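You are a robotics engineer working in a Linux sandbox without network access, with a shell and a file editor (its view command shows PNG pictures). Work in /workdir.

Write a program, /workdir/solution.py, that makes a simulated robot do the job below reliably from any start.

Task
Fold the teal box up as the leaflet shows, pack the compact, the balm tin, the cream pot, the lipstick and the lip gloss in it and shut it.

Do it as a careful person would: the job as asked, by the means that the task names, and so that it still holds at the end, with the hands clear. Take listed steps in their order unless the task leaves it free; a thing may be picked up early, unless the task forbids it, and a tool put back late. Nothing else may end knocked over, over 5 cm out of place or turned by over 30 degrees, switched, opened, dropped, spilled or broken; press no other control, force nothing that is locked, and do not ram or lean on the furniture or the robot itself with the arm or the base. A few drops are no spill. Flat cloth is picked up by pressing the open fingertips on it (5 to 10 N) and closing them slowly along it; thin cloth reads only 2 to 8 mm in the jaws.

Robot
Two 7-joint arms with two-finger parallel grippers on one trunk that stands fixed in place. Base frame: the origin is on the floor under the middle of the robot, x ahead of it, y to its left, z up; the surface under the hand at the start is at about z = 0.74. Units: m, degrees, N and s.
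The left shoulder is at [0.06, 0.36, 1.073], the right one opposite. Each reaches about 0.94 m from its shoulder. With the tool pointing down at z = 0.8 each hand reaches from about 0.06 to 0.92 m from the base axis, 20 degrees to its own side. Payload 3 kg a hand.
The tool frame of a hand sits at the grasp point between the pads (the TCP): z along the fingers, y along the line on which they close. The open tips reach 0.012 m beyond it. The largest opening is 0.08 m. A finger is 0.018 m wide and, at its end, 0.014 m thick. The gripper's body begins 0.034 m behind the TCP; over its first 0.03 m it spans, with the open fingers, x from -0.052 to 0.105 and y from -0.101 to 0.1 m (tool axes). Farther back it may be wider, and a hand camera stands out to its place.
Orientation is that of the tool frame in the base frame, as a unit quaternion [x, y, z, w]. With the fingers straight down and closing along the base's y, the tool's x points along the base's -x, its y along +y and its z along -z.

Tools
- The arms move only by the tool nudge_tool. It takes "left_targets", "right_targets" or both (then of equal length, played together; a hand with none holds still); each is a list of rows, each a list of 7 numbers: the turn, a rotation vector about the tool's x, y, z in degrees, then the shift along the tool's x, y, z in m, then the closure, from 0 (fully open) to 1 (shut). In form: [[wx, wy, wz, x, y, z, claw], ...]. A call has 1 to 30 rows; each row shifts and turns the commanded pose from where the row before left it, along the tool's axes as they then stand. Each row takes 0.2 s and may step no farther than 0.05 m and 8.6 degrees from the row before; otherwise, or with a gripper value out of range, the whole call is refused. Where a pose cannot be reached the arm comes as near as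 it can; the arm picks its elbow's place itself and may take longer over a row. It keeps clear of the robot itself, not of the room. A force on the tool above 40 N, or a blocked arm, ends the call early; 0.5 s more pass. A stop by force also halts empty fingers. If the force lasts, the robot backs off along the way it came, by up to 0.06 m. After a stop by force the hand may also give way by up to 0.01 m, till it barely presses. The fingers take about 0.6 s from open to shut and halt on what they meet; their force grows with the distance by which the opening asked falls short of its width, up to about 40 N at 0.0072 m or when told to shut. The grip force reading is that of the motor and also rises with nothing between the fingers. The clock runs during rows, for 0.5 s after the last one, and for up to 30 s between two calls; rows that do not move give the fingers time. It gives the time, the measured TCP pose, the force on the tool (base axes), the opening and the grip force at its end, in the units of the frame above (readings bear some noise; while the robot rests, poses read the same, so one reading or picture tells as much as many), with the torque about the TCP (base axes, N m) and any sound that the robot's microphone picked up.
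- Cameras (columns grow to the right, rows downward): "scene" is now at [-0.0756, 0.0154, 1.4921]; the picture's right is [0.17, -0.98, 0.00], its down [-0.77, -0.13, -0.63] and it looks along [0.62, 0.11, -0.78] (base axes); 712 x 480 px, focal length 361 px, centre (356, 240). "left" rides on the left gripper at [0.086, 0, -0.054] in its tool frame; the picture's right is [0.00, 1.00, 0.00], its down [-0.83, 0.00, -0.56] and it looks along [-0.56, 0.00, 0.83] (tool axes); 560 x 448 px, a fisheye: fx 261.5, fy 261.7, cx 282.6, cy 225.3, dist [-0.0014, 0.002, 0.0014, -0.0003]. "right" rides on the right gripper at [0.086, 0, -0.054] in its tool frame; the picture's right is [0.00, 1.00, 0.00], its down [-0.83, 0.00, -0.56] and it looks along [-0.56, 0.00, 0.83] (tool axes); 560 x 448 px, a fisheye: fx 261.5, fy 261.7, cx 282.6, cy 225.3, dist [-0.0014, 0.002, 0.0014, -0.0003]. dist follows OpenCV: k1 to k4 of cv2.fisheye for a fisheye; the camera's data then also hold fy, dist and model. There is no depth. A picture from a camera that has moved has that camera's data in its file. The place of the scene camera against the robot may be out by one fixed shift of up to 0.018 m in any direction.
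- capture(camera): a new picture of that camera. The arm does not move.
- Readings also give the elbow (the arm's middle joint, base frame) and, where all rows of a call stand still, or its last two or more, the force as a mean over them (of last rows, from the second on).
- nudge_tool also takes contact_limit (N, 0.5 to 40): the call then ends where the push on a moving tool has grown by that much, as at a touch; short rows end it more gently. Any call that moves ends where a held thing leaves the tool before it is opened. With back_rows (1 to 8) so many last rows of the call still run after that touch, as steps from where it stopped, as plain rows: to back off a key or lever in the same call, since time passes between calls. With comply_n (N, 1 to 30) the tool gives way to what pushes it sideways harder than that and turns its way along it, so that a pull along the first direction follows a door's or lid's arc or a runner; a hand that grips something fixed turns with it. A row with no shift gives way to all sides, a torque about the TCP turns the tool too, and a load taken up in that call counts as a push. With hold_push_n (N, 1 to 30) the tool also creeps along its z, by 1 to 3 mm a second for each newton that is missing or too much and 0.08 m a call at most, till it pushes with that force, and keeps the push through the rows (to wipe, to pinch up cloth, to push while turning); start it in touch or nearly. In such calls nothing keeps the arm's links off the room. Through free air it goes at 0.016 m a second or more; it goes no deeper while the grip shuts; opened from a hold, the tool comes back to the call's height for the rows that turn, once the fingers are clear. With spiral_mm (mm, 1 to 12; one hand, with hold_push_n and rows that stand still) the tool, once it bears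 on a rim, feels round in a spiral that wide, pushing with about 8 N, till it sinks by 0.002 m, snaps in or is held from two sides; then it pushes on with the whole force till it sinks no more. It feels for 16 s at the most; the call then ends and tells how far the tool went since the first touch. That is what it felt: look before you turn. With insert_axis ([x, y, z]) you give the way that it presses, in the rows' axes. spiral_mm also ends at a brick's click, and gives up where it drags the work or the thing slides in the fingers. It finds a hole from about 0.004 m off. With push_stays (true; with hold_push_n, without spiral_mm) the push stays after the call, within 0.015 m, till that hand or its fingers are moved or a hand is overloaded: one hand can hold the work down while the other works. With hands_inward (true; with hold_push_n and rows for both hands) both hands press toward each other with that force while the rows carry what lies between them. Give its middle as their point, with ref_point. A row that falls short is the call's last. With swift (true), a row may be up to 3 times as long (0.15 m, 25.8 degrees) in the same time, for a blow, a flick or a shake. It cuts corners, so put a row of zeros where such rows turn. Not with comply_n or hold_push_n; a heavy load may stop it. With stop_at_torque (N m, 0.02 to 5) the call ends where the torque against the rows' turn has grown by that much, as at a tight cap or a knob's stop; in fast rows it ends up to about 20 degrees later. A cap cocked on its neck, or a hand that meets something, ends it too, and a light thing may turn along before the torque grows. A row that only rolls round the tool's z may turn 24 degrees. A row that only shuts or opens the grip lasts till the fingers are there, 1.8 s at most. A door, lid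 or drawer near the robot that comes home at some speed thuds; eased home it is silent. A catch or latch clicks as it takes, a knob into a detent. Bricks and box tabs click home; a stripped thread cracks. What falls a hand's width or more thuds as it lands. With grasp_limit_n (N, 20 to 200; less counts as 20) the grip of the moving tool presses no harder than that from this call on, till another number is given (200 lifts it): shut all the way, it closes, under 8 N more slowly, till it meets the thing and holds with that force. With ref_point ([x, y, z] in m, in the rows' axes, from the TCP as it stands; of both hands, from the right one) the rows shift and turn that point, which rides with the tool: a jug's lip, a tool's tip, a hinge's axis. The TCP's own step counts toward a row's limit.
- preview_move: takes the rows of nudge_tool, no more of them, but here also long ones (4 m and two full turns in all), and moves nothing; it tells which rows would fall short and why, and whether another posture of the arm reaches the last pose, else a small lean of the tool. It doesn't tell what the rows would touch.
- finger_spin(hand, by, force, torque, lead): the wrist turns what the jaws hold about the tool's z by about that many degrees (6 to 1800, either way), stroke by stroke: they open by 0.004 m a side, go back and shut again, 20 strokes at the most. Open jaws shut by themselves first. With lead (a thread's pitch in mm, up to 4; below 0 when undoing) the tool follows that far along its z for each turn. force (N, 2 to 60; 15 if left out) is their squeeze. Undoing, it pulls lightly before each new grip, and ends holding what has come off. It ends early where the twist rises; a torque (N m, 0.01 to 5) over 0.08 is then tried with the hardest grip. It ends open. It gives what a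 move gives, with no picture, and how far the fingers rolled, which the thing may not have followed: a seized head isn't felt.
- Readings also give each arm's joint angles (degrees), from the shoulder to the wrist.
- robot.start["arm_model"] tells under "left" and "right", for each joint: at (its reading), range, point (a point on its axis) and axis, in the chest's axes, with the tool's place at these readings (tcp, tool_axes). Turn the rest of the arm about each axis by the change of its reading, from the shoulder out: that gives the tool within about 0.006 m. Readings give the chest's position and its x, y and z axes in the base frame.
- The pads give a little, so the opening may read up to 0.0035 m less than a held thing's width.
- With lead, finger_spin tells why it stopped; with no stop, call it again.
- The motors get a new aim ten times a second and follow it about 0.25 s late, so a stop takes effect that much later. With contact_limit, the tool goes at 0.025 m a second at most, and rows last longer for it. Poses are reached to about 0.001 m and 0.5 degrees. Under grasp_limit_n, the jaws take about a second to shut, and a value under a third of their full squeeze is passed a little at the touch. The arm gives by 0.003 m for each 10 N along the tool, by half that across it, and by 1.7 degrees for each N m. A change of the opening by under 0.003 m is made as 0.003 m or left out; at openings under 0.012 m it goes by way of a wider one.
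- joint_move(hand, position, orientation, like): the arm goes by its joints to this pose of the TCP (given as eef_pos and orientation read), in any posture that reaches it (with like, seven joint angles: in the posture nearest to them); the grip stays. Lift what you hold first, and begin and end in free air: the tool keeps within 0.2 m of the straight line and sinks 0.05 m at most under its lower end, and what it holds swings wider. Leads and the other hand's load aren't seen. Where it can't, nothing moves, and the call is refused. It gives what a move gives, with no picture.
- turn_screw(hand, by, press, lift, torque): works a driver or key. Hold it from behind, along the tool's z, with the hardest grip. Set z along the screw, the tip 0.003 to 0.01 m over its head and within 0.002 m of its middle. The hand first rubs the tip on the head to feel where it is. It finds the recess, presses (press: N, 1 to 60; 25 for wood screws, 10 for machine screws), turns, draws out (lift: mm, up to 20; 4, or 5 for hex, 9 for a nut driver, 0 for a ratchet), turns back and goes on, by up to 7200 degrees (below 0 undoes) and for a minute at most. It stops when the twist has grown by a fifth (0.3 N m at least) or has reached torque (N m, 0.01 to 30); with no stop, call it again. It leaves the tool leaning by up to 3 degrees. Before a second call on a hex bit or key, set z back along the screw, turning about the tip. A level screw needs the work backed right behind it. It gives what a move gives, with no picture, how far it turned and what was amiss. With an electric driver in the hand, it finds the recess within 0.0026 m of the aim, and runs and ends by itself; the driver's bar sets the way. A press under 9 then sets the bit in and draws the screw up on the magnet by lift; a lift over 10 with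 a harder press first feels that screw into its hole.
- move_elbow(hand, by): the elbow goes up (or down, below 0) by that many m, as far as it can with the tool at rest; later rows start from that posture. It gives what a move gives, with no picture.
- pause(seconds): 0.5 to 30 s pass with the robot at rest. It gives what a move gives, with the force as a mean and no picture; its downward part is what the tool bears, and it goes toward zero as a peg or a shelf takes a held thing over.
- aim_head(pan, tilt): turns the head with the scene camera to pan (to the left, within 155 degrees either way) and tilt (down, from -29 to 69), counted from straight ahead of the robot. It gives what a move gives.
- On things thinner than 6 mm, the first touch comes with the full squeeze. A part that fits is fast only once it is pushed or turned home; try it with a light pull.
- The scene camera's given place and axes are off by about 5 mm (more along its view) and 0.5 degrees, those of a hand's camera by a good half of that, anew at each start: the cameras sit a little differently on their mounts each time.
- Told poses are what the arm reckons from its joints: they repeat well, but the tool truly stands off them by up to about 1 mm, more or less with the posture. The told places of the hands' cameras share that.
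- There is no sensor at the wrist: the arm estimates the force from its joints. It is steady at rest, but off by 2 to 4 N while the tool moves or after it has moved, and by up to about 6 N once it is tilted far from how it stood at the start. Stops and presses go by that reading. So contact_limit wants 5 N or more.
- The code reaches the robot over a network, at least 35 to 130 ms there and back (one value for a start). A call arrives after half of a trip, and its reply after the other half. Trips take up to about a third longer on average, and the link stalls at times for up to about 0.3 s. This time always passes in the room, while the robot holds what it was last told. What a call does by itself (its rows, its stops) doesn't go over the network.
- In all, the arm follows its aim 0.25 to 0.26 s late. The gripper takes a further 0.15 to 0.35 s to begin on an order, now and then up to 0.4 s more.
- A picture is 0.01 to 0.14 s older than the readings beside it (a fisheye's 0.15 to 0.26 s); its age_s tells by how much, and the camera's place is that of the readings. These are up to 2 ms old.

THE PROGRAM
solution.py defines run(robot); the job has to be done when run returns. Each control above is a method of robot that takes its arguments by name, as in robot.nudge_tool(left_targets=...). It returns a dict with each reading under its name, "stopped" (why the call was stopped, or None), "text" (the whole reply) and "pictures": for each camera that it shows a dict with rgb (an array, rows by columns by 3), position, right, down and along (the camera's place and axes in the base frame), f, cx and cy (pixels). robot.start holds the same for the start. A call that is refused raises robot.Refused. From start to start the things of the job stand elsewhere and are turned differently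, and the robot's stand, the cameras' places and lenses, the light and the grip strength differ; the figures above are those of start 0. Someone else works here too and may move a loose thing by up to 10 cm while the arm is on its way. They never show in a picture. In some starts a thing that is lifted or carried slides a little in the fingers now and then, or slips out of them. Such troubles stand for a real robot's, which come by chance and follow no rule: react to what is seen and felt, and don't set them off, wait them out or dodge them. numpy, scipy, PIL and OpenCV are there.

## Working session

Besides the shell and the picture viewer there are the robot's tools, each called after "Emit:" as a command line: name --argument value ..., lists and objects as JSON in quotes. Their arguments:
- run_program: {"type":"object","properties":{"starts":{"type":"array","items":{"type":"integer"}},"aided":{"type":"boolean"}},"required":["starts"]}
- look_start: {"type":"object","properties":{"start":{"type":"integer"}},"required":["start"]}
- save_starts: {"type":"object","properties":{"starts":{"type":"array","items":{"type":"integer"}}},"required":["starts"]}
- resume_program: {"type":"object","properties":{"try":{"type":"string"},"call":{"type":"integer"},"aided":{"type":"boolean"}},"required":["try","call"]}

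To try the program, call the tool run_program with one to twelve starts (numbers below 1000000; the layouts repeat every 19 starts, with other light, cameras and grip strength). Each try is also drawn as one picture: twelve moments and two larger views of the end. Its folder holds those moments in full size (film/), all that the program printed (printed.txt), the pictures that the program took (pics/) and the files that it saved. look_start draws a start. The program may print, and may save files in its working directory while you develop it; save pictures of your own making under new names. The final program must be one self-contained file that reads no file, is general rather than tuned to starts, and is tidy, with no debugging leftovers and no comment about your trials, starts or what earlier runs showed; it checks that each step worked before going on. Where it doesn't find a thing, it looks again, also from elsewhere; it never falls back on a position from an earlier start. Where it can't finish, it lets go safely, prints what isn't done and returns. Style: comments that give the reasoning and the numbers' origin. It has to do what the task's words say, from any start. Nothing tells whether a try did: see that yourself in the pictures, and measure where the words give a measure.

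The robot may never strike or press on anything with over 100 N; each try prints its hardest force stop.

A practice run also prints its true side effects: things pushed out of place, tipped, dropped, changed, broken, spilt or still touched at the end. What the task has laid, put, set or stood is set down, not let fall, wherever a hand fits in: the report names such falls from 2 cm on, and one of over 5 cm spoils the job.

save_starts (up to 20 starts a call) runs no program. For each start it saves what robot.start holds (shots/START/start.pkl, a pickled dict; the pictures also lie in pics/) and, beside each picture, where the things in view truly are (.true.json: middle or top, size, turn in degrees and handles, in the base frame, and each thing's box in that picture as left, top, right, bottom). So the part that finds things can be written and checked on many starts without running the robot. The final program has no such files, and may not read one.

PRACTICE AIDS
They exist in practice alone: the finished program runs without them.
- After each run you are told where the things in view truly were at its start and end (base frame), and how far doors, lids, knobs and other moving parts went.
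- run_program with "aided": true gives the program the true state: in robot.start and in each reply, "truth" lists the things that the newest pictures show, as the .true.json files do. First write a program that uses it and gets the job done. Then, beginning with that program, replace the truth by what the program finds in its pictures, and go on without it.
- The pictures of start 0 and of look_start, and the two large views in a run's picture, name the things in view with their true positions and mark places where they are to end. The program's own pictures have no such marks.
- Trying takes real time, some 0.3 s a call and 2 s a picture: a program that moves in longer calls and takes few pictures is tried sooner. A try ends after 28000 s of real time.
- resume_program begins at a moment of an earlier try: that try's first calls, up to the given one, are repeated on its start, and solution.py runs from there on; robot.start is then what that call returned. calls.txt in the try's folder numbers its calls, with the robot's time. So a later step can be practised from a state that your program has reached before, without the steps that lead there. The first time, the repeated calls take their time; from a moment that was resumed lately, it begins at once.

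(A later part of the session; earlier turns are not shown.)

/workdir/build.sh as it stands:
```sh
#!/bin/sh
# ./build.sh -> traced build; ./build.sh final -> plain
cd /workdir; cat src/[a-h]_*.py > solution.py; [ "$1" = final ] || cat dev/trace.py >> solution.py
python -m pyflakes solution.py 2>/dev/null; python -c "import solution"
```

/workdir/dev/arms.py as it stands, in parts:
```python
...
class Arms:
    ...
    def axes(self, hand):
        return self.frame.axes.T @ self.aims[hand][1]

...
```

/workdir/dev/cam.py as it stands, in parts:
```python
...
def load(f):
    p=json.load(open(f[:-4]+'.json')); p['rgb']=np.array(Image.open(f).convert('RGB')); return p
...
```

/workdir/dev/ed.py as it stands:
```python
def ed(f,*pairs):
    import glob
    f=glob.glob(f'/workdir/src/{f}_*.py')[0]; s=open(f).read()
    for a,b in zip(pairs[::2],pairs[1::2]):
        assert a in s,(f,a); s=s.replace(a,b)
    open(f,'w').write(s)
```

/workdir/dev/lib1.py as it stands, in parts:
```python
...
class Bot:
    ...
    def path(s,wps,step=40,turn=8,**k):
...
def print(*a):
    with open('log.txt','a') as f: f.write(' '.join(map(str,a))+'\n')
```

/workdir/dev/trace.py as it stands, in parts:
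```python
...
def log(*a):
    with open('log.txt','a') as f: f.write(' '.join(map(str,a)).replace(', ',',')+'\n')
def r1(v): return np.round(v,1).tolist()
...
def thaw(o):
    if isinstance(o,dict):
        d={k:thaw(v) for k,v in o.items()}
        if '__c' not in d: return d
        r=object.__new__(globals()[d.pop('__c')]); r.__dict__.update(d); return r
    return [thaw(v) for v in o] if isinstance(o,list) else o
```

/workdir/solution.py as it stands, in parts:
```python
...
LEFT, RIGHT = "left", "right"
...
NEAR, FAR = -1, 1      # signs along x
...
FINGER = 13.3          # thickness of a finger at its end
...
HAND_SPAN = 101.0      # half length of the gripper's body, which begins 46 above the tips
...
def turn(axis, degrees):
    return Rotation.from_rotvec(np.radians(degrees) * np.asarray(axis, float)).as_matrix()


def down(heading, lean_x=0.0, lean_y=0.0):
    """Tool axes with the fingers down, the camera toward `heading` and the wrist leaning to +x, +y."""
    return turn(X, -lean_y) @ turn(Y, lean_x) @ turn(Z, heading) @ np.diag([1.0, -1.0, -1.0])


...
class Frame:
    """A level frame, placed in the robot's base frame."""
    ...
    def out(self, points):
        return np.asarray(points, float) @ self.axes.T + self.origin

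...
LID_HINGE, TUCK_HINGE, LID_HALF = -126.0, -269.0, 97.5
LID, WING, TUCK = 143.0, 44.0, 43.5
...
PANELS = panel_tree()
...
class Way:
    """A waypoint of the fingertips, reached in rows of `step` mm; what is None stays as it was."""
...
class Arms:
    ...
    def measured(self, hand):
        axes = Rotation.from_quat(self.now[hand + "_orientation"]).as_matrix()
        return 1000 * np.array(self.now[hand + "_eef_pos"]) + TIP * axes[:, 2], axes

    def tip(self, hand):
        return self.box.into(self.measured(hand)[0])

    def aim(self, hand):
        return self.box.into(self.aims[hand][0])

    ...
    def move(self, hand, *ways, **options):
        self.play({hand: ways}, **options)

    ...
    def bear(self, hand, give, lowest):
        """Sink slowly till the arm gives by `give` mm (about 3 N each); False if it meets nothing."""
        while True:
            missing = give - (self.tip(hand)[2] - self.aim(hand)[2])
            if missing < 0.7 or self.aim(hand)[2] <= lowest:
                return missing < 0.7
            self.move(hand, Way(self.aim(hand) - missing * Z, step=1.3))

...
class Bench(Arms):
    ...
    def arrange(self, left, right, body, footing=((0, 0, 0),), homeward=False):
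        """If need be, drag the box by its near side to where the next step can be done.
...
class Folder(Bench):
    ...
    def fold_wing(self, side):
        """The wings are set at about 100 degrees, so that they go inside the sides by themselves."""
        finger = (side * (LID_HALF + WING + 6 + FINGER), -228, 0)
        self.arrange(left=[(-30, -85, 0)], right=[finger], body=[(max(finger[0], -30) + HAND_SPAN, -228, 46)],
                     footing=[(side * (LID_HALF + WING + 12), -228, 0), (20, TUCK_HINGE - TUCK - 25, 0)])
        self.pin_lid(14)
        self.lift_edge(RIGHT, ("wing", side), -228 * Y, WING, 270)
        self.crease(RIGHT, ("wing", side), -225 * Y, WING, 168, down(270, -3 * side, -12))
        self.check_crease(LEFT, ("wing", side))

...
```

View /workdir/m.png

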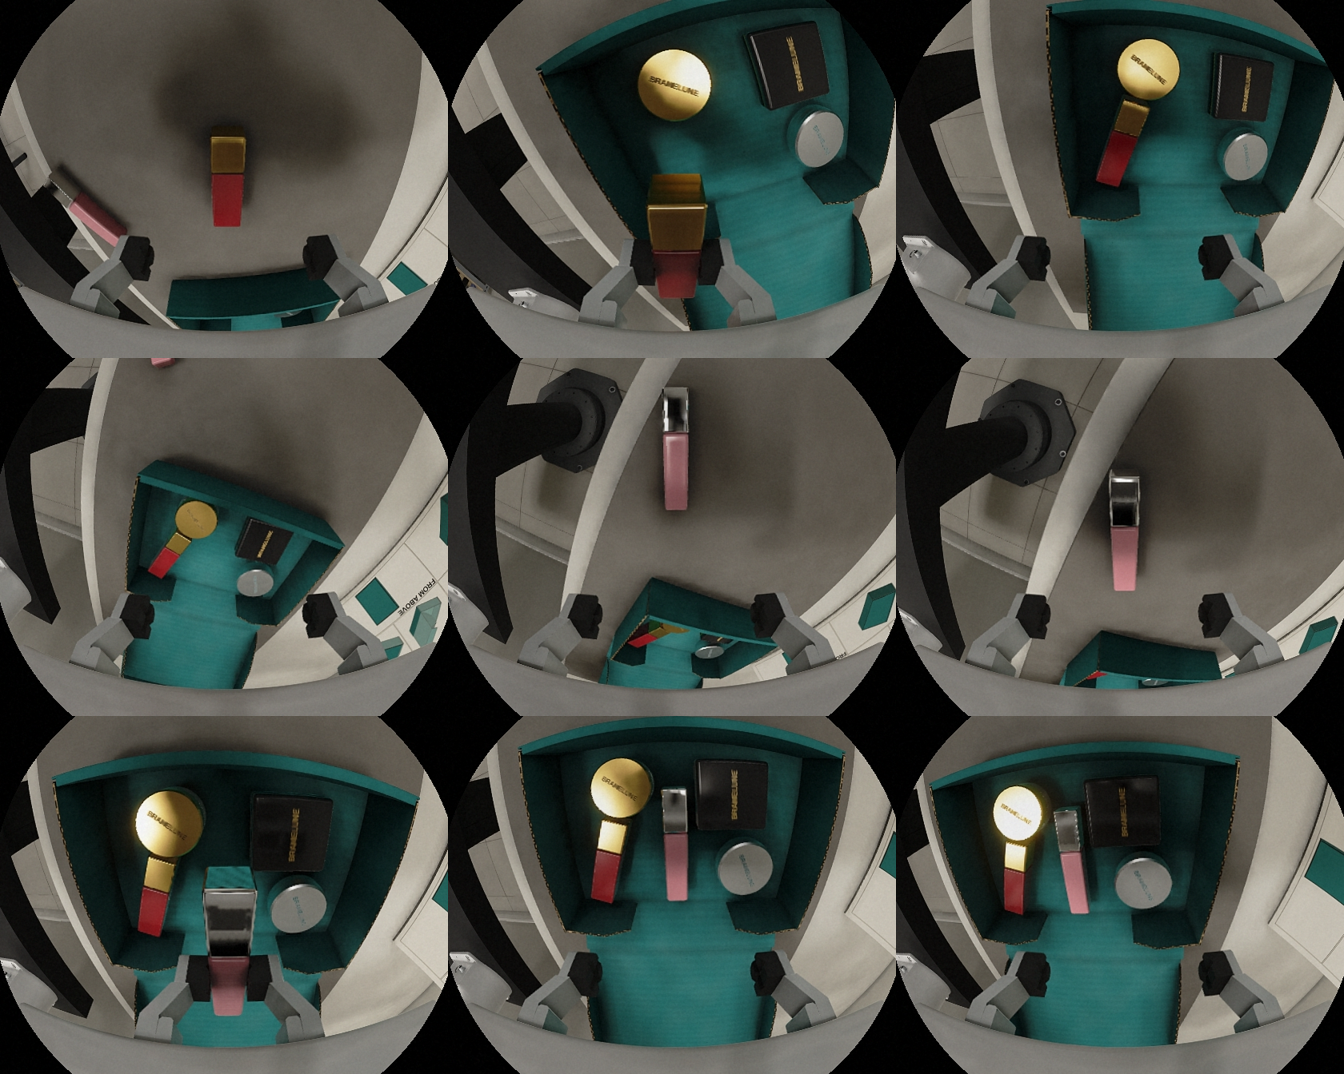

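View /workdir/runs/062_start133/film.png

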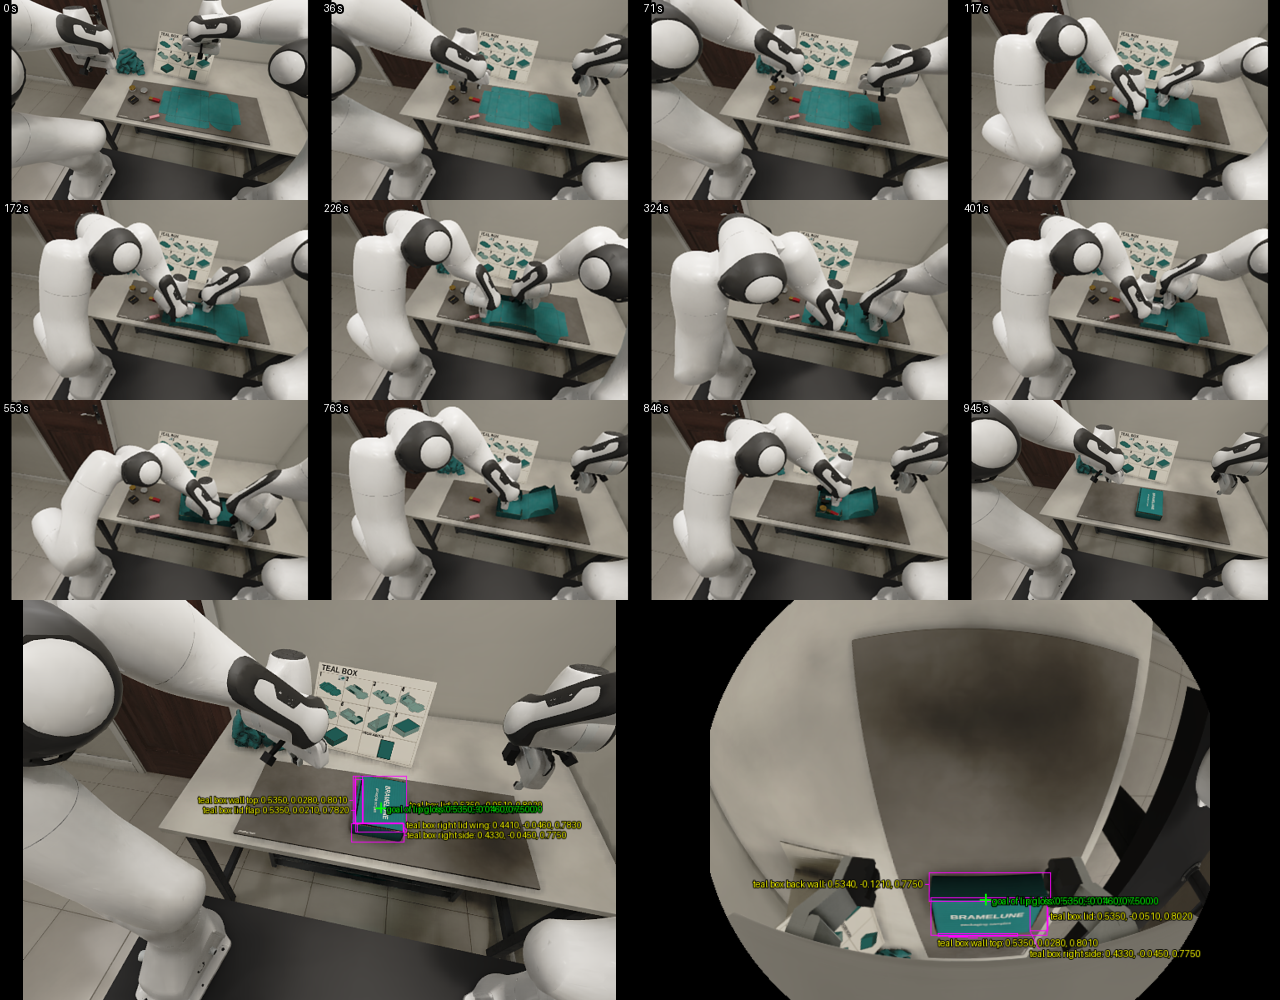

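```bash
cd /workdir; cat > dev/x_spike.py <<'E'

def run(robot):
    s=object.__new__(Job); s.__dict__.update(thaw(pickle.load(open('/workdir/runs/057_start103/state7.pkl','rb')))); s.robot=robot; s.now.update(robot.start)
    hand=RIGHT; _,hinge,outward,_=PANELS['wing',NEAR]; length=WING; along=-228*Y
    finger=lambda out,z: hinge+along+(out+FINGER)*outward+z*Z
    t,A=s.measured(RIGHT); yaw=np.degrees(np.arctan2(A[1,0],A[0,0]))+90
    o=t-turn(Z,yaw)@finger(length+4,0); s.box=Frame([o[0],o[1],t[2]-0.3],yaw); s.gaps={LEFT:0,RIGHT:0}
    s.aims={LEFT:s.measured(LEFT),RIGHT:(s.box.out(finger(length+4,-2)),s.box.axes@down(270,6))}
    log('EXP start',r1(t),r1(yaw),r1(np.degrees(A[:2,2])),r1(s.now['right_wrist_force']))
    rng=np.random.default_rng(0); res={}
    for rep in range(REPS):
        for v in VARS:
            lean,side,pre,step=v; along=(-228+rng.uniform(-8,8))*Y; d=length+15+rng.uniform(0,8); ph='down'
            try:
                s.move(hand,Way(s.aim(hand)+5*Z,step=3),Way(finger(d+7,4),down(270,lean+rng.uniform(-.5,.5),side+rng.uniform(-.5,.5))),Way(finger(d+7,-2.3),step=1.3))
                z=s.tip(hand)[2]; ph='slide'
                s.move(hand,Way(finger(d+7,z-pre)),Way(finger(d,z-pre),step=step))
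                res.setdefault(v,[]).append((s.tip(hand)[2]-z,s.tip(hand)[0]-s.aim(hand)[0],*s.now['right_wrist_force']))
            except Halted as h:
                log('EXP halt',v,ph,str(h)[11:17],str(h).split('limit at')[-1][:5],r1(s.now['right_wrist_force']))
    for v in res: log('EXP',v,len(res[v]),r1(np.mean(res[v],0)),r1(np.std(res[v],0)))
REPS=40
VARS=[(6,0,.5,1.4),(6,0,-.3,1.4),(9,0,.5,1.4),(6,2.5,.5,1.4),(4,0,.5,1.4)]
E
./build.sh; cat dev/x_spike.py >> solution.py
```

```text
(no output)
```

Emit:
resume_program --try "062_start133" --call 239

```text
start 133: the program ran to its end; ended at 1277 s after 400 calls; force stops 0; side effects: flat box lid is still touched; picture: runs/063_start133/film.png
truly, at the start (base frame, m): teal box middle [0.538, -0.044, 0.749], turned 180.0 degrees; compact middle [0.502, 0.321, 0.757], turned 148.0 degrees; teal box inside top [0.538, -0.045, 0.75], turned 180.0 degrees; balm tin middle [0.596, 0.274, 0.757], turned -25.0 degrees; cream pot middle [0.598, 0.359, 0.76], turned 39.0 degrees; lipstick middle [0.53, 0.184, 0.758], turned -98.0 degrees; lip gloss middle [0.391, 0.169, 0.757], turned 118.0 degrees; teal box left side middle [0.665, -0.044, 0.749], turned to 0.0 degrees (shut 90.0, open 0.0); teal box left front ear middle [0.665, 0.058, 0.749], turned to -0.0 degrees (shut 90.0, open 0.0); teal box left back ear middle [0.665, -0.144, 0.749], turned to 0.0 degrees (shut 90.0, open 0.0); flat box leaflet middle [0.893, 0.043, 0.873], turned -98.0 degrees; kit board middle [0.53, -0.055, 0.744], turned -90.0 degrees; teal box front wall middle [0.538, 0.057, 0.749], turned to -0.0 degrees (shut 90.0, open 0.0); teal box back wall middle [0.538, -0.145, 0.749], turned to -0.0 degrees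 (shut 90.0, open 0.0); teal box wall top middle [0.538, 0.085, 0.749], turned to -0.0 degrees (shut 90.0, open 0.0); teal box left lid wing middle [0.656, -0.245, 0.749], turned to 0.0 degrees (shut 90.0, open 0.0)
truly, at the end (base frame, m): teal box middle [0.514, -0.066, 0.749], turned 180.0 degrees; compact middle [0.503, 0.32, 0.757], turned 148.0 degrees; teal box inside top [0.514, -0.067, 0.75], turned 180.0 degrees; balm tin middle [0.597, 0.273, 0.757], turned -25.0 degrees; cream pot middle [0.599, 0.358, 0.76], turned 39.0 degrees; lipstick middle [0.531, 0.183, 0.758], turned -98.0 degrees; lip gloss middle [0.392, 0.168, 0.757], turned 118.0 degrees; teal box back wall middle [0.514, -0.166, 0.749], turned to -0.0 degrees (shut 90.0, open 0.0); teal box right lid wing middle [0.396, -0.267, 0.749], turned to 0.1 degrees (shut 90.0, open 0.0); teal box lid middle [0.513, -0.263, 0.749], turned to 0.0 degrees (shut 90.0, open 0.0); teal box right back ear middle [0.44, -0.141, 0.775], turned to 84.1 degrees (shut 90.0, open 0.0); teal box left back ear middle [0.587, -0.141, 0.775], turned to 83.5 degrees (shut 90.0, open 0.0); teal box left lid wing middle [0.607, -0.267, 0.769], turned to 101.5 degrees (shut 90.0, open 0.0); teal box right side middle [0.412, -0.066, 0.775], turned to 89.3 degrees (shut 90.0, open 0.0); kit board middle [0.531, -0.056, 0.744], turned -90.0 degrees; teal box lid flap middle [0.513, -0.356, 0.749], turned to 0.0 degrees (shut 90.0, open 0.0)
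truly, parts that move: teal box left side turns from 90 (shut) to 0 (open) degrees: 0 at the start, 0 to 147.1 on the way, 90 at the end; teal box left front ear turns from 90 (shut) to 0 (open) degrees: -0 at the start, -22.7 to 142.1 on the way, 89.6 at the end; teal box left back ear turns from 90 (shut) to 0 (open) degrees: 0 at the start, -22.7 to 141.7 on the way, 83.5 at the end; teal box front wall turns from 90 (shut) to 0 (open) degrees: -0 at the start, -1.2 to 90.5 on the way, 89.5 at the end; teal box back wall turns from 90 (shut) to 0 (open) degrees: -0 at the start, -1.8 to 0.2 on the way, -0 at the end; teal box wall top turns from 90 (shut) to 0 (open) degrees: -0 at the start, -0.1 to 102.5 on the way, 89.2 at the end; teal box left lid wing turns from 90 (shut) to 0 (open) degrees: 0 at the start, 0 to 170.4 on the way, 101.5 at the end; teal box lid flap turns from 90 (shut) to 0 (open) degrees: 0 at the start, 0 to 0 on the way, 0 at the end
```

```bash
cd /workdir && grep -h "EXP" runs/063*/log.txt; cp dev/final_v2.py solution.py
```

```text
EXP start [353.3,-292.9,749.4] 0.0 [-5.8,0.0] [-1.5,-1.9,5.7]
EXP (6,0,0.5,1.4) 40 [-0.4,-0.1,-0.4,-0.6,-1.1] [0.2,0.3,0.5,0.7,0.5]
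EXP (6,0,-0.3,1.4) 40 [0.4,-0.0,-0.5,-0.6,-0.9] [0.2,0.3,0.5,0.5,0.5]
EXP (9,0,0.5,1.4) 40 [-0.3,-0.1,-0.8,-0.6,-1.1] [0.2,0.3,0.5,0.6,0.5]
EXP (6,2.5,0.5,1.4) 40 [-0.4,0.0,-0.5,-0.7,-0.9] [0.2,0.3,0.5,0.6,0.6]
EXP (4,0,0.5,1.4) 40 [-0.4,-0.1,-0.5,-0.5,-0.8] [0.2,0.3,0.5,0.6,0.5]
```

```bash
cd /workdir && python - <<'E'
s=open('dev/x_spike.py').read()
i=s.index("    rng=np")
s=s[:i]+'''    rng=np.random.default_rng(0); res={}
    s.aims[LEFT]=(s.aims[LEFT][0]-7*Z,s.aims[LEFT][1])
    for block in BLOCKS:
      for rep in range(REPS):
        for v in block:
            where,lean,side,pre=v; along=(-228+rng.uniform(-4,4))*Y; ph='down'
            if where=='mid': along=along+[40+rng.uniform(0,8),-110,0]
            d0=length+4+rng.uniform(-1,1); d1=length+1.5 if where=='rim' else length-3
            try:
                s.move(hand,Way(s.aim(hand)+[-5,0,1],step=3),Way(finger(d0+2,5)),Way(finger(d0+2,4),down(270,lean+rng.uniform(-.4,.4),side+rng.uniform(-.3,.3))),Way(finger(d0,-2.3),step=1.3))
                z=s.tip(hand)[2]; ph='slide'
                s.move(hand,Way(finger(d0,z-pre)),Way(finger(d1,z-pre),step=1.4))
                res.setdefault(v,[]).append((z,s.tip(hand)[2]-z,s.tip(hand)[0]-s.aim(hand)[0],*s.now['right_wrist_force']))
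            except Halted as h:
                log('EXP halt',v,ph,str(h)[11:17],str(h).split('limit at')[-1][:5],r1(s.now['right_wrist_force']))
                s.aims[LEFT]=s.measured(LEFT)
                for k in range(3):
                    try: s.move(hand,Way(s.aim(hand)+[-3,0,4])); s.bear(LEFT,7,-12); break
                    except Halted as h: log('EXP again',str(h).split('limit at')[-1][:5])
    for v in res: log('EXP',v,len(res[v]),r1(np.mean(res[v],0)),r1(np.std(res[v],0)))
REPS=30
BLOCKS=[[('rim',6,0,.5),('card',6,0,.5),('card',6,0,-.3),('card',9,0,.5),('card',6,2.5,.5)],[('mid',6,0,.5),('mid',4,0,.5)]]
'''
open('dev/x_spike.py','w').write(s)
E
./build.sh; cat dev/x_spike.py >> solution.py
```

```text
(no output)
```

Emit:
resume_program --try "062_start133" --call 239

```text
start 133: the program ran to its end; ended at 1403 s after 424 calls; force stops 2, the hardest at 44 N; side effects: box board is still touched; flat box lid is still touched; picture: runs/064_start133/film.png
truly, at the start (base frame, m): teal box middle [0.538, -0.044, 0.749], turned 180.0 degrees; compact middle [0.502, 0.321, 0.757], turned 148.0 degrees; teal box inside top [0.538, -0.045, 0.75], turned 180.0 degrees; balm tin middle [0.596, 0.274, 0.757], turned -25.0 degrees; cream pot middle [0.598, 0.359, 0.76], turned 39.0 degrees; lipstick middle [0.53, 0.184, 0.758], turned -98.0 degrees; lip gloss middle [0.391, 0.169, 0.757], turned 118.0 degrees; teal box left side middle [0.665, -0.044, 0.749], turned to 0.0 degrees (shut 90.0, open 0.0); teal box left front ear middle [0.665, 0.058, 0.749], turned to -0.0 degrees (shut 90.0, open 0.0); teal box left back ear middle [0.665, -0.144, 0.749], turned to 0.0 degrees (shut 90.0, open 0.0); flat box leaflet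 middle [0.893, 0.043, 0.873], turned -98.0 degrees; kit board middle [0.53, -0.055, 0.744], turned -90.0 degrees; teal box front wall middle [0.538, 0.057, 0.749], turned to -0.0 degrees (shut 90.0, open 0.0); teal box back wall middle [0.538, -0.145, 0.749], turned to -0.0 degrees (shut 90.0, open 0.0); teal box wall top middle [0.538, 0.085, 0.749], turned to -0.0 degrees (shut 90.0, open 0.0); teal box left lid wing middle [0.656, -0.245, 0.749], turned to 0.0 degrees (shut 90.0, open 0.0)
truly, at the end (base frame, m): teal box middle [0.518, -0.067, 0.749], turned -179.0 degrees; compact middle [0.505, 0.32, 0.757], turned 149.0 degrees; balm tin middle [0.599, 0.273, 0.757], turned -25.0 degrees; cream pot middle [0.601, 0.358, 0.76], turned 39.0 degrees; lipstick middle [0.533, 0.183, 0.758], turned -98.0 degrees; lip gloss middle [0.395, 0.167, 0.757], turned 118.0 degrees; teal box back wall middle [0.521, -0.168, 0.749], turned to -0.0 degrees (shut 90.0, open 0.0); teal box right back ear middle [0.446, -0.144, 0.775], turned to 84.1 degrees (shut 90.0, open 0.0); teal box lid middle [0.523, -0.265, 0.749], turned to 0.0 degrees (shut 90.0, open 0.0); teal box right lid wing middle [0.406, -0.272, 0.749], turned to 0.1 degrees (shut 90.0, open 0.0); teal box left back ear middle [0.594, -0.141, 0.775], turned to 83.4 degrees (shut 90.0, open 0.0); teal box lid flap middle [0.526, -0.358, 0.749], turned to 0.0 degrees (shut 90.0, open 0.0); teal box left lid wing middle [0.617, -0.266, 0.769], turned to 101.4 degrees (shut 90.0, open 0.0); teal box right side middle [0.417, -0.07, 0.775], turned to 89.3 degrees (shut 90.0, open 0.0); kit board middle [0.535, -0.056, 0.744], turned -90.0 degrees; teal box front wall middle [0.516, 0.007, 0.775], turned to 89.5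 degrees (shut 90.0, open 0.0)
truly, parts that move: teal box left side turns from 90 (shut) to 0 (open) degrees: 0 at the start, 0 to 0 on the way, 0 at the end; teal box left front ear turns from 90 (shut) to 0 (open) degrees: -0 at the start, -0 to -0 on the way, -0 at the end; teal box left back ear turns from 90 (shut) to 0 (open) degrees: 0 at the start, 0 to 83.7 on the way, 83.4 at the end; teal box front wall turns from 90 (shut) to 0 (open) degrees: -0 at the start, -0 to 89.5 on the way, 89.5 at the end; teal box back wall turns from 90 (shut) to 0 (open) degrees: -0 at the start, -0 to -0 on the way, -0 at the end; teal box wall top turns from 90 (shut) to 0 (open) degrees: -0 at the start, -0 to -0 on the way, -0 at the end; teal box left lid wing turns from 90 (shut) to 0 (open) degrees: 0 at the start, 0 to 101.7 on the way, 101.4 at the end; teal box right lid wing turns from 90 (shut) to 0 (open) degrees: 0.1 at the start, 0 to 1.4 on the way, 0.1 at the end
```

```bash
cd /workdir && grep -h "EXP" runs/064*/log.txt; cp dev/final_v2.py solution.py
```

```text
EXP start [353.3,-292.9,749.4] 0.0 [-5.8,0.0] [-1.5,-1.9,5.7]
EXP halt ('card',9,0,0.5) slide row 5   44 N [1.6,-0.5,0.2]
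EXP halt ('card',6,0,0.5) slide row 6   40 N [0.4,-0.3,0.1]
EXP ('rim',6,0,0.5) 30 [0.4,0.1,-0.3,-3.2,-0.7,4.3] [0.1,0.1,0.7,2.0,1.1,2.4]
EXP ('card',6,0,0.5) 29 [0.3,0.1,-0.4,-3.4,-0.8,4.2] [0.1,0.2,1.0,2.0,1.2,2.0]
EXP ('card',6,0,-0.3) 30 [0.4,0.1,-0.4,-2.9,-0.9,2.4] [0.1,0.1,0.8,1.9,1.0,2.4]
EXP ('card',9,0,0.5) 29 [1.0,0.2,-0.8,-4.8,-0.7,4.9] [0.1,0.1,1.0,2.5,1.2,2.6]
EXP ('card',6,2.5,0.5) 30 [0.7,0.1,-0.7,-4.5,-0.9,5.1] [0.1,0.1,0.8,1.8,1.1,2.3]
EXP ('mid',6,0,0.5) 30 [0.4,0.1,-0.1,-3.2,-0.3,3.9] [0.1,0.1,0.7,1.7,0.8,1.7]
EXP ('mid',4,0,0.5) 30 [-0.1,0.1,-0.2,-3.2,-0.5,3.8] [0.1,0.1,0.6,1.5,0.7,1.1]
```

```bash
cd /workdir; for d in runs/0{39,4?,5?,6?}_*; do v=$(cat $d/printed.txt 2>/dev/null | grep -o "limit at [0-9]*" | awk '{printf "%s ",$3}'); [ -z "$v" ] && v=$(grep '!' $d/log.txt 2>/dev/null | grep -o "limit at [0-9]*" | awk '{printf "%s ",$3}'); [ -n "$v" ] && echo "$(basename $d): $v"; done; grep -h -B3 -A2 '! .*limit' runs/064*/log.txt | cut -c1-130; grep -h -B3 -A1 '! .*limit' runs/042_start{0,2,7}/log.txt runs/044_start5/log.txt | cut -c1-190 | sed 's/(the readings are from after the stop)//'
```

```text
039_start21: 49 
042_start0: 47 40 40 
042_start2: 40 
042_start7: 40 
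044_start5: 40 
045_start5: 44 
047_start5: 42 
049_start5: 55 62 56 
050_start5: 56 45 
051_start5: 62 
054_start4: 58 
056_start96: 40 
056_start98: 41 40 
062_start133: 51 59 
064_start133: 44 40 
    ~ 263 r [-158.6,-228.9,0.2] 0.0 [-5,0,11] q -2 14 9 
    ~ 264 r [-153.1,-229.3,0.6] 0.0 [-4,-2,2] q -2 14 9 
    ~ 265 r [-160.3,-228.3,0.9] 0.0 [-6,1,10] q -6 14 14 
   ! 266 stopped in row 5 (right hand): force passed its limit at 44 N (the readings are from after the stop) [-29.2,-141.8,5.2] [
    ~ 266 r [-157.1,-228.2,3.3] 10.0 [2,0,0] q -6 14 14 
EXP halt ('card',9,0,0.5) slide row 5   44 N [1.6,-0.5,0.2]
--
    ~ 281 r [-158.4,-228.7,0.4] 0.0 [-6,-3,17] q -4 14 10 
    ~ 282 r [-158.3,-228.7,0.5] 0.0 [-9,-4,13] q -4 14 11 
    ~ 283 r [-159.5,-230.0,0.3] 0.0 [-6,1,17] q -4 14 10 
   ! 284 stopped in row 6 (right hand): force passed its limit at 40 N (the readings are from after the stop) [-27.8,-142.4,4.9] [
    ~ 284 r [-154.1,-229.9,0.8] 0.0 [0,0,0] q -5 14 11 
EXP halt ('card',6,0,0.5) slide row 6   40 N [0.4,-0.3,0.1]
    ~ 237 r [-160.5,-228.3,5.3] 0.0 [1,1,0] q 3 13 4 
    ~ 238 r [-158.9,-227.7,0.3] 0.0 [-1,1,6] q 5 14 2 
  238 bear r True 0.3 -1.5 6.2
   ! 239 stopped in row 4 (right hand): force passed its limit at 47 N  [-29.7,-140.0,5.4] [-156.5,-228.4,1.3]
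    ~ 239 r [-156.5,-228.4,1.3] 10.0 [0,-1,-1] q 4 14 2 
--
    ~ 254 r [-161.1,-227.8,5.1] 0.0 [2,-1,0] q 2 14 4 
    ~ 255 r [-159.4,-228.2,0.4] 0.0 [-3,0,6] q 3 15 3 
  255 bear r True 0.4 -1.5 5.6
   ! 256 stopped in row 4 (right hand): force passed its limit at 40 N  [-29.8,-139.2,5.8] [-159.0,-227.4,1.9]
    ~ 256 r [-159.0,-227.4,1.9] 6.2 [0,0,2] q 2 15 3 
--
    ~ 272 r [-161.1,-227.9,4.7] 0.0 [2,1,0] q 1 15 4 
    ~ 273 r [-159.2,-228.1,0.3] 0.0 [-1,-1,6] q 2 16 3 
  273 bear r True 0.3 -1.5 5.5
   ! 274 stopped in row 4 (right hand): force passed its limit at 40 N  [-30.0,-139.8,5.5] [-160.2,-227.7,1.4]
    ~ 274 r [-160.2,-227.7,1.4] 9.6 [-4,-2,-1] q 1 16 4 
--
    ~ 253 r [-161.0,-227.6,5.6] 0.0 [0,-1,1] q -19 13 -3 
    ~ 254 r [-159.2,-227.7,0.8] 0.0 [-1,-1,8] q -18 14 -4 
  254 bear r True 0.8 -1.5 7.6
   ! 255 stopped in row 4 (right hand): force passed its limit at 40 N  [-28.2,-138.6,5.2] [-157.1,-227.9,1.6]
    ~ 255 r [-157.1,-227.9,1.6] 0.7 [0,0,2] q -18 14 -3 
--
  259 angle ('wing',-1) 0
    ~ 260 r [-159.8,-227.7,32.8] 0.0 [2,1,2] q -4 6 20 
    ~ 261 r [-160.9,-227.6,4.9] 0.0 [1,0,1] q 8 13 6 
   ! 262 stopped in row 6 (right hand): force passed its limit at 40 N  [-28.4,-139.2,5.8] [-159.4,-228.4,0.6]
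    ~ 262 r [-159.4,-228.4,0.6] 0.0 [1,1,1] q 9 14 4 
--
    ~ 262 r [-160.9,-227.8,4.8] 0.0 [2,0,1] q -26 13 3 
    ~ 263 r [-159.1,-227.5,1.1] 0.0 [-2,0,9] q -25 14 1 
  263 bear r True 1.1 -1.5 9.0
   ! 264 stopped in row 4 (right hand): force passed its limit at 40 N  [-30.1,-139.7,5.3] [-156.0,-228.5,2.4]
    ~ 264 r [-156.0,-228.5,2.4] 0.0 [1,0,0] q -26 14 2 
```

```bash
cd /workdir && grep -h -B2 -A2 '! .*limit' runs/054_start4/log.txt | sed 's/(the readings are from after the stop)//' | cut -c1-230; python - <<'E'
exec(open('dev/ed.py').read())
ed('g','''        self.arrange(left=[(-30, -85, 0)], right=[finger], body=[(max(finger[0], -30) + HAND_SPAN, -228, 46)],
                     footing=[(side * (LID_HALF + WING + 12), -228, 0), (20, TUCK_HINGE - TUCK - 25, 0)])
''','''        # Both fingers must stand on the board, or they may catch on its edge as they slide up to the wing.
        self.arrange(left=[(-30, -85, 0)], right=[finger], body=[(max(finger[0], -30) + HAND_SPAN, -228, 46)],
                     footing=[finger + side * FINGER * X, (20, TUCK_HINGE - TUCK - 25, 0)])
''')
E
./build.sh; cat > dev/t_plan.py <<'E'
import sys,time,pickle,glob; sys.path.insert(0,'/workdir')
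from solution import *
for f in sorted(glob.glob('runs/044_*/state7.pkl')+glob.glob('runs/054_*/state7.pkl')+glob.glob('runs/042_start[27]/state7.pkl')+glob.glob('runs/042_start1[23]/state7.pkl')):
    s=object.__new__(Job); s.__dict__.update(thaw(pickle.load(open(f,'rb'))))
    s.park=s.hover=s.grip_card=s.move=s.pin=s.lift_edge=s.crease=s.check_crease=lambda *a,**k:None
    sf=s.shortfall; N={}
    def shortfall(fr,needs): N['n']=needs; return sf(fr,needs)
    s.shortfall=shortfall; o=[]
    for step in (lambda:s.fold_wing(NEAR),s.fold_tuck,s.bring_home):
        step(); s.angles['wing',NEAR]=100; o.append(f"{(s.box.origin-s.board.place.origin)[:2].round()} {sf(s.box,N['n']):.1f}")
    print(f[5:16],*o,sep=' | ')
E
python dev/t_plan.py; rm -f log.txt; cp dev/final_v2.py solution.py
```

```text
  352 bear l True 57.5 54.5 9.3
    ~ 353 r [79.8,-214.9,141.9] 35.7 [0,0,0] q 7 7 -9 lf=54 rbe=87
   ! 354 stopped in row 8 (left hand): force passed its limit at 58 N  [-19.4,81.3,56.7] [99.9,-206.1,73.9]
    ~ 354 r [99.9,-206.1,73.9] 0.0 [1,0,0] q 4 19 -3 bw=42 lf=55
FAIL 354 Halted('stopped in row 8 (left hand): the force on the tool passed its limit at 58 N (the readings are from after the st [('raise_back_wall',1093),('grip_card',797),('move',563)] bw=42 fw=90 iw=89 lbe=86 lfe=90 llw=101 ls
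042_start12 | [ 5. 60.] 0.0 | [-5. 70.] 0.0 | [-5. 70.] 0.0
042_start13 | [  5. -10.] 0.0 | [  5. -10.] 0.0 | [  5. -10.] 0.0
042_start2/ | [ 75. -10.] 1.8 | [60.  0.] 0.0 | [10. 10.] 0.0
042_start7/ | [ 75. 120.] 0.0 | [ 75. 120.] 0.0 | [10. 10.] 0.0
044_start0/ | [  5. -20.] 0.0 | [  5. -20.] 0.0 | [  5. -20.] 0.0
044_start16 | [ 5. 30.] 0.0 | [-5. 40.] 0.0 | [-30.  30.] 0.0
044_start17 | [ 5. 40.] 0.0 | [-5. 50.] 0.0 | [-30.  40.] 0.0
044_start18 | [ 5. 40.] 0.0 | [-5. 50.] 0.0 | [-30.  40.] 0.0
044_start5/ | [ 75. -20.] 2.5 | [60.  0.] 0.0 | [-40. -10.] 0.0
044_start6/ | [ 5. 40.] 0.0 | [-5. 50.] 0.0 | [-30.  40.] 0.0
054_start1/ | [ 5. 10.] 0.0 | [ 5. 10.] 0.0 | [ 5. 10.] 0.0
054_start10 | [30. 40.] 0.0 | [15. 50.] 0.0 | [15. 50.] 0.0
054_start11 | [ 40. -11.] 0.0 | [35. -1.] 0.0 | [10. 10.] 0.0
054_start14 | [35. 20.] 0.0 | [35. 20.] 0.0 | [10. 10.] 0.0
054_start15 | [  5. -10.] 0.0 | [-5.  0.] 0.0 | [-40. -20.] 0.0
054_start3/ | [ 40. -10.] 0.0 | [ 40. -10.] 0.0 | [ 5. 10.] 0.0
054_start4/ | [ 40. -10.] 0.0 | [ 40. -10.] 0.0 | [10. 10.] 0.0
054_start8/ | [ 40. -30.] 0.0 | [ 40. -30.] 0.0 | [10. 10.] 0.0
054_start9/ | [20. 30.] 0.0 | [20. 30.] 0.0 | [20. 30.] 0.0
```

```bash
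cd /workdir && ./build.sh final; awk 'length>120' solution.py; cp solution.py dev/final_v3.py; diff dev/final_v2.py solution.py; grep -n -i "open(\|pickle\|truth\|debug\|start [0-9]\|trial" solution.py
```

```text
1080a1081
>         # Both fingers must stand on the board, or they may catch on its edge as they slide up to the wing.
1082c1083
<                      footing=[(side * (LID_HALF + WING + 12), -228, 0), (20, TUCK_HINGE - TUCK - 25, 0)])
---
>                      footing=[finger + side * FINGER * X, (20, TUCK_HINGE - TUCK - 25, 0)])
```

Emit:
run_program --starts '[134,135,138,139,140,141,145,146,148,149,150,152]'

```text
start 134: the program ran to its end; ended at 916 s after 469 calls; force stops 0; side effects: none; picture: runs/065_start134/film.png
truly, at the start (base frame, m): teal box middle [0.588, -0.044, 0.749], turned 180.0 degrees; compact middle [0.714, 0.193, 0.757], turned 1.0 degrees; teal box inside top [0.588, -0.045, 0.75], turned 180.0 degrees; balm tin middle [0.647, 0.299, 0.757], turned 169.0 degrees; cream pot middle [0.541, 0.344, 0.76], turned 172.0 degrees; lipstick middle [0.583, 0.216, 0.758], turned 36.0 degrees; lip gloss middle [0.457, 0.257, 0.757], turned 153.0 degrees; kit board middle [0.58, -0.055, 0.744], turned -90.0 degrees; teal box front wall middle [0.588, 0.057, 0.749], turned to -0.0 degrees (shut 90.0, open 0.0); teal box wall top middle [0.588, 0.085, 0.749], turned to -0.0 degrees (shut 90.0, open 0.0); teal box right side middle [0.461, -0.044, 0.749], turned to 0.0 degrees (shut 90.0, open 0.0); teal box inner wall middle [0.588, 0.113, 0.749], turned to -0.0 degrees (shut 90.0, open 0.0); teal box back wall middle [0.588, -0.145, 0.749], turned to -0.0 degrees (shut 90.0, open 0.0); teal box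 right front ear middle [0.461, 0.058, 0.749], turned to -0.0 degrees (shut 90.0, open 0.0); teal box left side middle [0.715, -0.044, 0.749], turned to 0.0 degrees (shut 90.0, open 0.0); teal box left front ear middle [0.715, 0.058, 0.749], turned to -0.0 degrees (shut 90.0, open 0.0)
truly, at the end (base frame, m): teal box middle [0.586, -0.045, 0.749], turned -180.0 degrees; compact middle [0.622, -0.013, 0.759], turned -85.0 degrees; teal box inside top [0.586, -0.047, 0.75], turned -180.0 degrees; balm tin middle [0.637, -0.075, 0.759], turned 140.0 degrees; cream pot middle [0.543, -0.008, 0.762], turned 99.0 degrees; lipstick middle [0.534, -0.071, 0.76], turned -100.0 degrees; lip gloss middle [0.582, -0.06, 0.759], turned 92.0 degrees; teal box wall top middle [0.586, 0.027, 0.801], turned to 89.2 degrees (shut 90.0, open 0.0); teal box front wall middle [0.586, 0.029, 0.775], turned to 89.5 degrees (shut 90.0, open 0.0); teal box inner wall middle [0.586, 0.024, 0.775], turned to 90.0 degrees (shut 90.0, open 0.0); teal box lid flap middle [0.586, 0.021, 0.778], turned to 87.1 degrees (shut 90.0, open 0.0); teal box lid middle [0.586, -0.051, 0.8], turned to 92.7 degrees (shut 90.0, open 0.0); teal box left back ear middle [0.659, -0.118, 0.775], turned to 89.5 degrees (shut 90.0, open 0.0); teal box back wall middle [0.586, -0.121, 0.775], turned to 87.8 degrees (shut 90.0, open 0.0); teal box right lid wing middle [0.492, -0.048, 0.781], turned to 102.1 degrees (shut 90.0, open 0.0); teal box right side middle [0.484, -0.045, 0.775], turned to 89.3 degrees (shut 90.0, open 0.0)
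truly, parts that move: teal box front wall turns from 90 (shut) to 0 (open) degrees: -0 at the start, -0.6 to 90.5 on the way, 89.5 at the end; teal box wall top turns from 90 (shut) to 0 (open) degrees: -0 at the start, -0.1 to 102.2 on the way, 89.2 at the end; teal box right side turns from 90 (shut) to 0 (open) degrees: 0 at the start, 0 to 147.5 on the way, 89.3 at the end; teal box inner wall turns from 90 (shut) to 0 (open) degrees: -0 at the start, -0 to 105.6 on the way, 90 at the end; teal box back wall turns from 90 (shut) to 0 (open) degrees: -0 at the start, -0.3 to 90.5 on the way, 87.8 at the end; teal box right front ear turns from 90 (shut) to 0 (open) degrees: -0 at the start, -23.8 to 142.6 on the way, 89.6 at the end; teal box left side turns from 90 (shut) to 0 (open) degrees: 0 at the start, 0 to 148 on the way, 89.2 at the end; teal box left front ear turns from 90 (shut) to 0 (open) degrees: -0 at the start, -25.2 to 142.5 on the way, 89.6 at the end
The box is folded, packed and shut.

start 135: the program ran to its end; ended at 1033 s after 546 calls; force stops 1, the hardest at 40 N; side effects: none; picture: runs/065_start135/film.png
truly, at the start (base frame, m): teal box middle [0.438, -0.194, 0.749], turned -180.0 degrees; compact middle [0.607, 0.061, 0.756], turned -42.0 degrees; teal box inside top [0.438, -0.195, 0.75], turned -180.0 degrees; balm tin middle [0.588, 0.212, 0.757], turned -53.0 degrees; cream pot middle [0.34, 0.065, 0.76], turned 15.0 degrees; lipstick middle [0.398, 0.132, 0.758], turned 103.0 degrees; lip gloss middle [0.261, 0.067, 0.757], turned 90.0 degrees; teal box left side middle [0.565, -0.194, 0.749], turned to 0.0 degrees (shut 90.0, open 0.0); teal box left back ear middle [0.565, -0.294, 0.749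], turned to 0.0 degrees (shut 90.0, open 0.0); teal box left front ear middle [0.565, -0.092, 0.749], turned to -0.0 degrees (shut 90.0, open 0.0); kit board middle [0.43, -0.205, 0.744], turned -90.0 degrees; flat box leaflet middle [0.802, -0.098, 0.873], turned -82.0 degrees; teal box back wall middle [0.438, -0.294, 0.749], turned to -0.0 degrees (shut 90.0, open 0.0); teal t-shirt middle [0.747, 0.318, 0.784], its own corners (two of the hem, then the upper outer ends) [[0.653, 0.31, 0.744], [0.757, 0.337, 0.742], [0.666, 0.189, 0.752], [0.678, 0.378, 0.741]], the middle of its top edge [0.857, 0.286, 0.744], 12% lying open; teal box left lid wing middle [0.556, -0.395, 0.749], turned to 0.0 degrees (shut 90.0, open 0.0); teal box front wall middle [0.438, -0.093, 0.749], turned to -0.0 degrees (shut 90.0, open 0.0)
truly, at the end (base frame, m): teal box middle [0.44, -0.194, 0.749], turned -179.0 degrees; compact middle [0.475, -0.163, 0.759], turned -86.0 degrees; teal box inside top [0.44, -0.195, 0.75], turned -179.0 degrees; balm tin middle [0.494, -0.223, 0.759], turned -89.0 degrees; cream pot middle [0.396, -0.156, 0.762], turned -60.0 degrees; lipstick middle [0.389, -0.221, 0.76], turned 81.0 degrees; lip gloss middle [0.435, -0.209, 0.759], turned 93.0 degrees; teal box wall top middle [0.439, -0.121, 0.801], turned to 88.1 degrees (shut 90.0, open 0.0); teal box front wall middle [0.439, -0.119, 0.775], turned to 89.5 degrees (shut 90.0, open 0.0); teal box lid flap middle [0.439, -0.128, 0.781], turned to 88.2 degrees (shut 90.0, open 0.0); teal box lid middle [0.44, -0.2, 0.802], turned to 91.5 degrees (shut 90.0, open 0.0); teal box left back ear middle [0.515, -0.265, 0.775], turned to 89.5 degrees (shut 90.0, open 0.0); teal box back wall middle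 [0.441, -0.27, 0.775], turned to 87.7 degrees (shut 90.0, open 0.0); teal box right lid wing middle [0.346, -0.197, 0.782], turned to 99.7 degrees (shut 90.0, open 0.0); teal box right side middle [0.339, -0.195, 0.775], turned to 89.2 degrees (shut 90.0, open 0.0); teal box right back ear middle [0.368, -0.267, 0.775], turned to 89.5 degrees (shut 90.0, open 0.0)
truly, parts that move: teal box left side turns from 90 (shut) to 0 (open) degrees: 0 at the start, 0 to 147.7 on the way, 89.1 at the end; teal box left back ear turns from 90 (shut) to 0 (open) degrees: 0 at the start, -24.4 to 142.1 on the way, 89.5 at the end; teal box left front ear turns from 90 (shut) to 0 (open) degrees: -0 at the start, -24.4 to 142.3 on the way, 89.6 at the end; teal box back wall turns from 90 (shut) to 0 (open) degrees: -0 at the start, -0.3 to 90.5 on the way, 87.7 at the end; teal box left lid wing turns from 90 (shut) to 0 (open) degrees: 0 at the start, 0 to 169.3 on the way, 100.8 at the end; teal box front wall turns from 90 (shut) to 0 (open) degrees: -0 at the start, -0.3 to 90.5 on the way, 89.5 at the end; teal box lid flap turns from 90 (shut) to 0 (open) degrees: 0 at the start, 0 to 101.9 on the way, 88.2 at the end; teal box lid turns from 90 (shut) to 0 (open) degrees: 0 at the start, -12.4 to 91.5 on the way, 91.5 at the end
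Mishap: stopped in row 6 (right hand): the force on the tool passed its limit at 40 N (the readings are from after the stop); the commanded pose is now the measured one.
The box is folded, packed and shut.

start 138: the program ran to its end; ended at 1000 s after 527 calls; force stops 0; side effects: none; picture: runs/065_start138/film.png
truly, at the start (base frame, m): teal box middle [0.391, -0.217, 0.749], turned -178.0 degrees; compact middle [0.508, 0.03, 0.757], turned -12.0 degrees; teal box inside top [0.391, -0.218, 0.75], turned -178.0 degrees; balm tin middle [0.376, 0.055, 0.757], turned 154.0 degrees; cream pot middle [0.461, 0.179, 0.76], turned 104.0 degrees; lipstick middle [0.615, 0.192, 0.755], turned -66.0 degrees; lip gloss middle [0.302, 0.18, 0.757], turned 71.0 degrees; teal t-shirt middle [0.747, 0.318, 0.784], its own corners (two of the hem, then the upper outer ends) [[0.653, 0.309, 0.744], [0.757, 0.337, 0.742], [0.666, 0.189, 0.752], [0.678, 0.377, 0.741]], the middle of its top edge [0.857, 0.285, 0.744], 12% lying open; teal box left front ear middle [0.513, -0.11, 0.749], turned to -0.0 degrees (shut 90.0, open 0.0); teal box left side middle [0.518, -0.211, 0.749], turned to 0.0 degrees (shut 90.0, open 0.0); flat box leaflet middle [0.777, -0.137, 0.873], turned -75.0 degrees; kit board middle [0.43, -0.205, 0.744], turned -90.0 degrees; teal box front wall middle [0.387, -0.116, 0.749], turned to -0.0 degrees (shut 90.0, open 0.0); teal box wall top middle [0.386, -0.088, 0.749], turned to 0.0 degrees (shut 90.0, open 0.0); teal box left back ear middle [0.522, -0.311, 0.749], turned to 0.0 degrees (shut 90.0, open 0.0); teal box inner wall middle [0.384, -0.06, 0.749], turned to 0.0 degrees (shut 90.0, open 0.0)
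truly, at the end (base frame, m): teal box middle [0.39, -0.217, 0.749], turned -180.0 degrees; compact middle [0.425, -0.187, 0.759], turned -86.0 degrees; teal box inside top [0.39, -0.218, 0.75], turned -180.0 degrees; balm tin middle [0.445, -0.248, 0.759], turned 121.0 degrees; cream pot middle [0.346, -0.179, 0.762], turned 31.0 degrees; lipstick middle [0.337, -0.242, 0.76], turned -100.0 degrees; lip gloss middle [0.384, -0.23, 0.759], turned 92.0 degrees; teal box wall top middle [0.39, -0.144, 0.801], turned to 87.9 degrees (shut 90.0, open 0.0); teal box front wall middle [0.39, -0.142, 0.775], turned to 89.5 degrees (shut 90.0, open 0.0); teal box lid flap middle [0.39, -0.15, 0.78], turned to 87.9 degrees (shut 90.0, open 0.0); teal box lid middle [0.391, -0.222, 0.801], turned to 91.9 degrees (shut 90.0, open 0.0); teal box left back ear middle [0.464, -0.289, 0.775], turned to 89.5 degrees (shut 90.0, open 0.0); teal box back wall middle [0.391, -0.292, 0.775], turned to 87.7 degrees (shut 90.0, open 0.0); teal box right lid wing middle [0.297, -0.219, 0.782], turned to 101.1 degrees (shut 90.0, open 0.0); teal box right side middle [0.289, -0.217, 0.775], turned to 89.2 degrees (shut 90.0, open 0.0); kit board middle [0.431, -0.206, 0.744], turned -90.0 degrees
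truly, parts that move: teal box left front ear turns from 90 (shut) to 0 (open) degrees: -0 at the start, -25.9 to 141.8 on the way, 89.6 at the end; teal box left side turns from 90 (shut) to 0 (open) degrees: 0 at the start, 0 to 148.2 on the way, 89.2 at the end; teal box front wall turns from 90 (shut) to 0 (open) degrees: -0 at the start, -0.1 to 90.5 on the way, 89.5 at the end; teal box wall top turns from 90 (shut) to 0 (open) degrees: 0 at the start, -0.1 to 102.3 on the way, 87.9 at the end; teal box left back ear turns from 90 (shut) to 0 (open) degrees: 0 at the start, -25.8 to 142.1 on the way, 89.5 at the end; teal box inner wall turns from 90 (shut) to 0 (open) degrees: 0 at the start, 0 to 105.2 on the way, 91.3 at the end; teal box lid flap turns from 90 (shut) to 0 (open) degrees: 0 at the start, 0 to 102.8 on the way, 87.9 at the end; teal box lid turns from 90 (shut) to 0 (open) degrees: 0 at the start, -12.2 to 91.9 on the way, 91.9 at the end
The box is folded, packed and shut.

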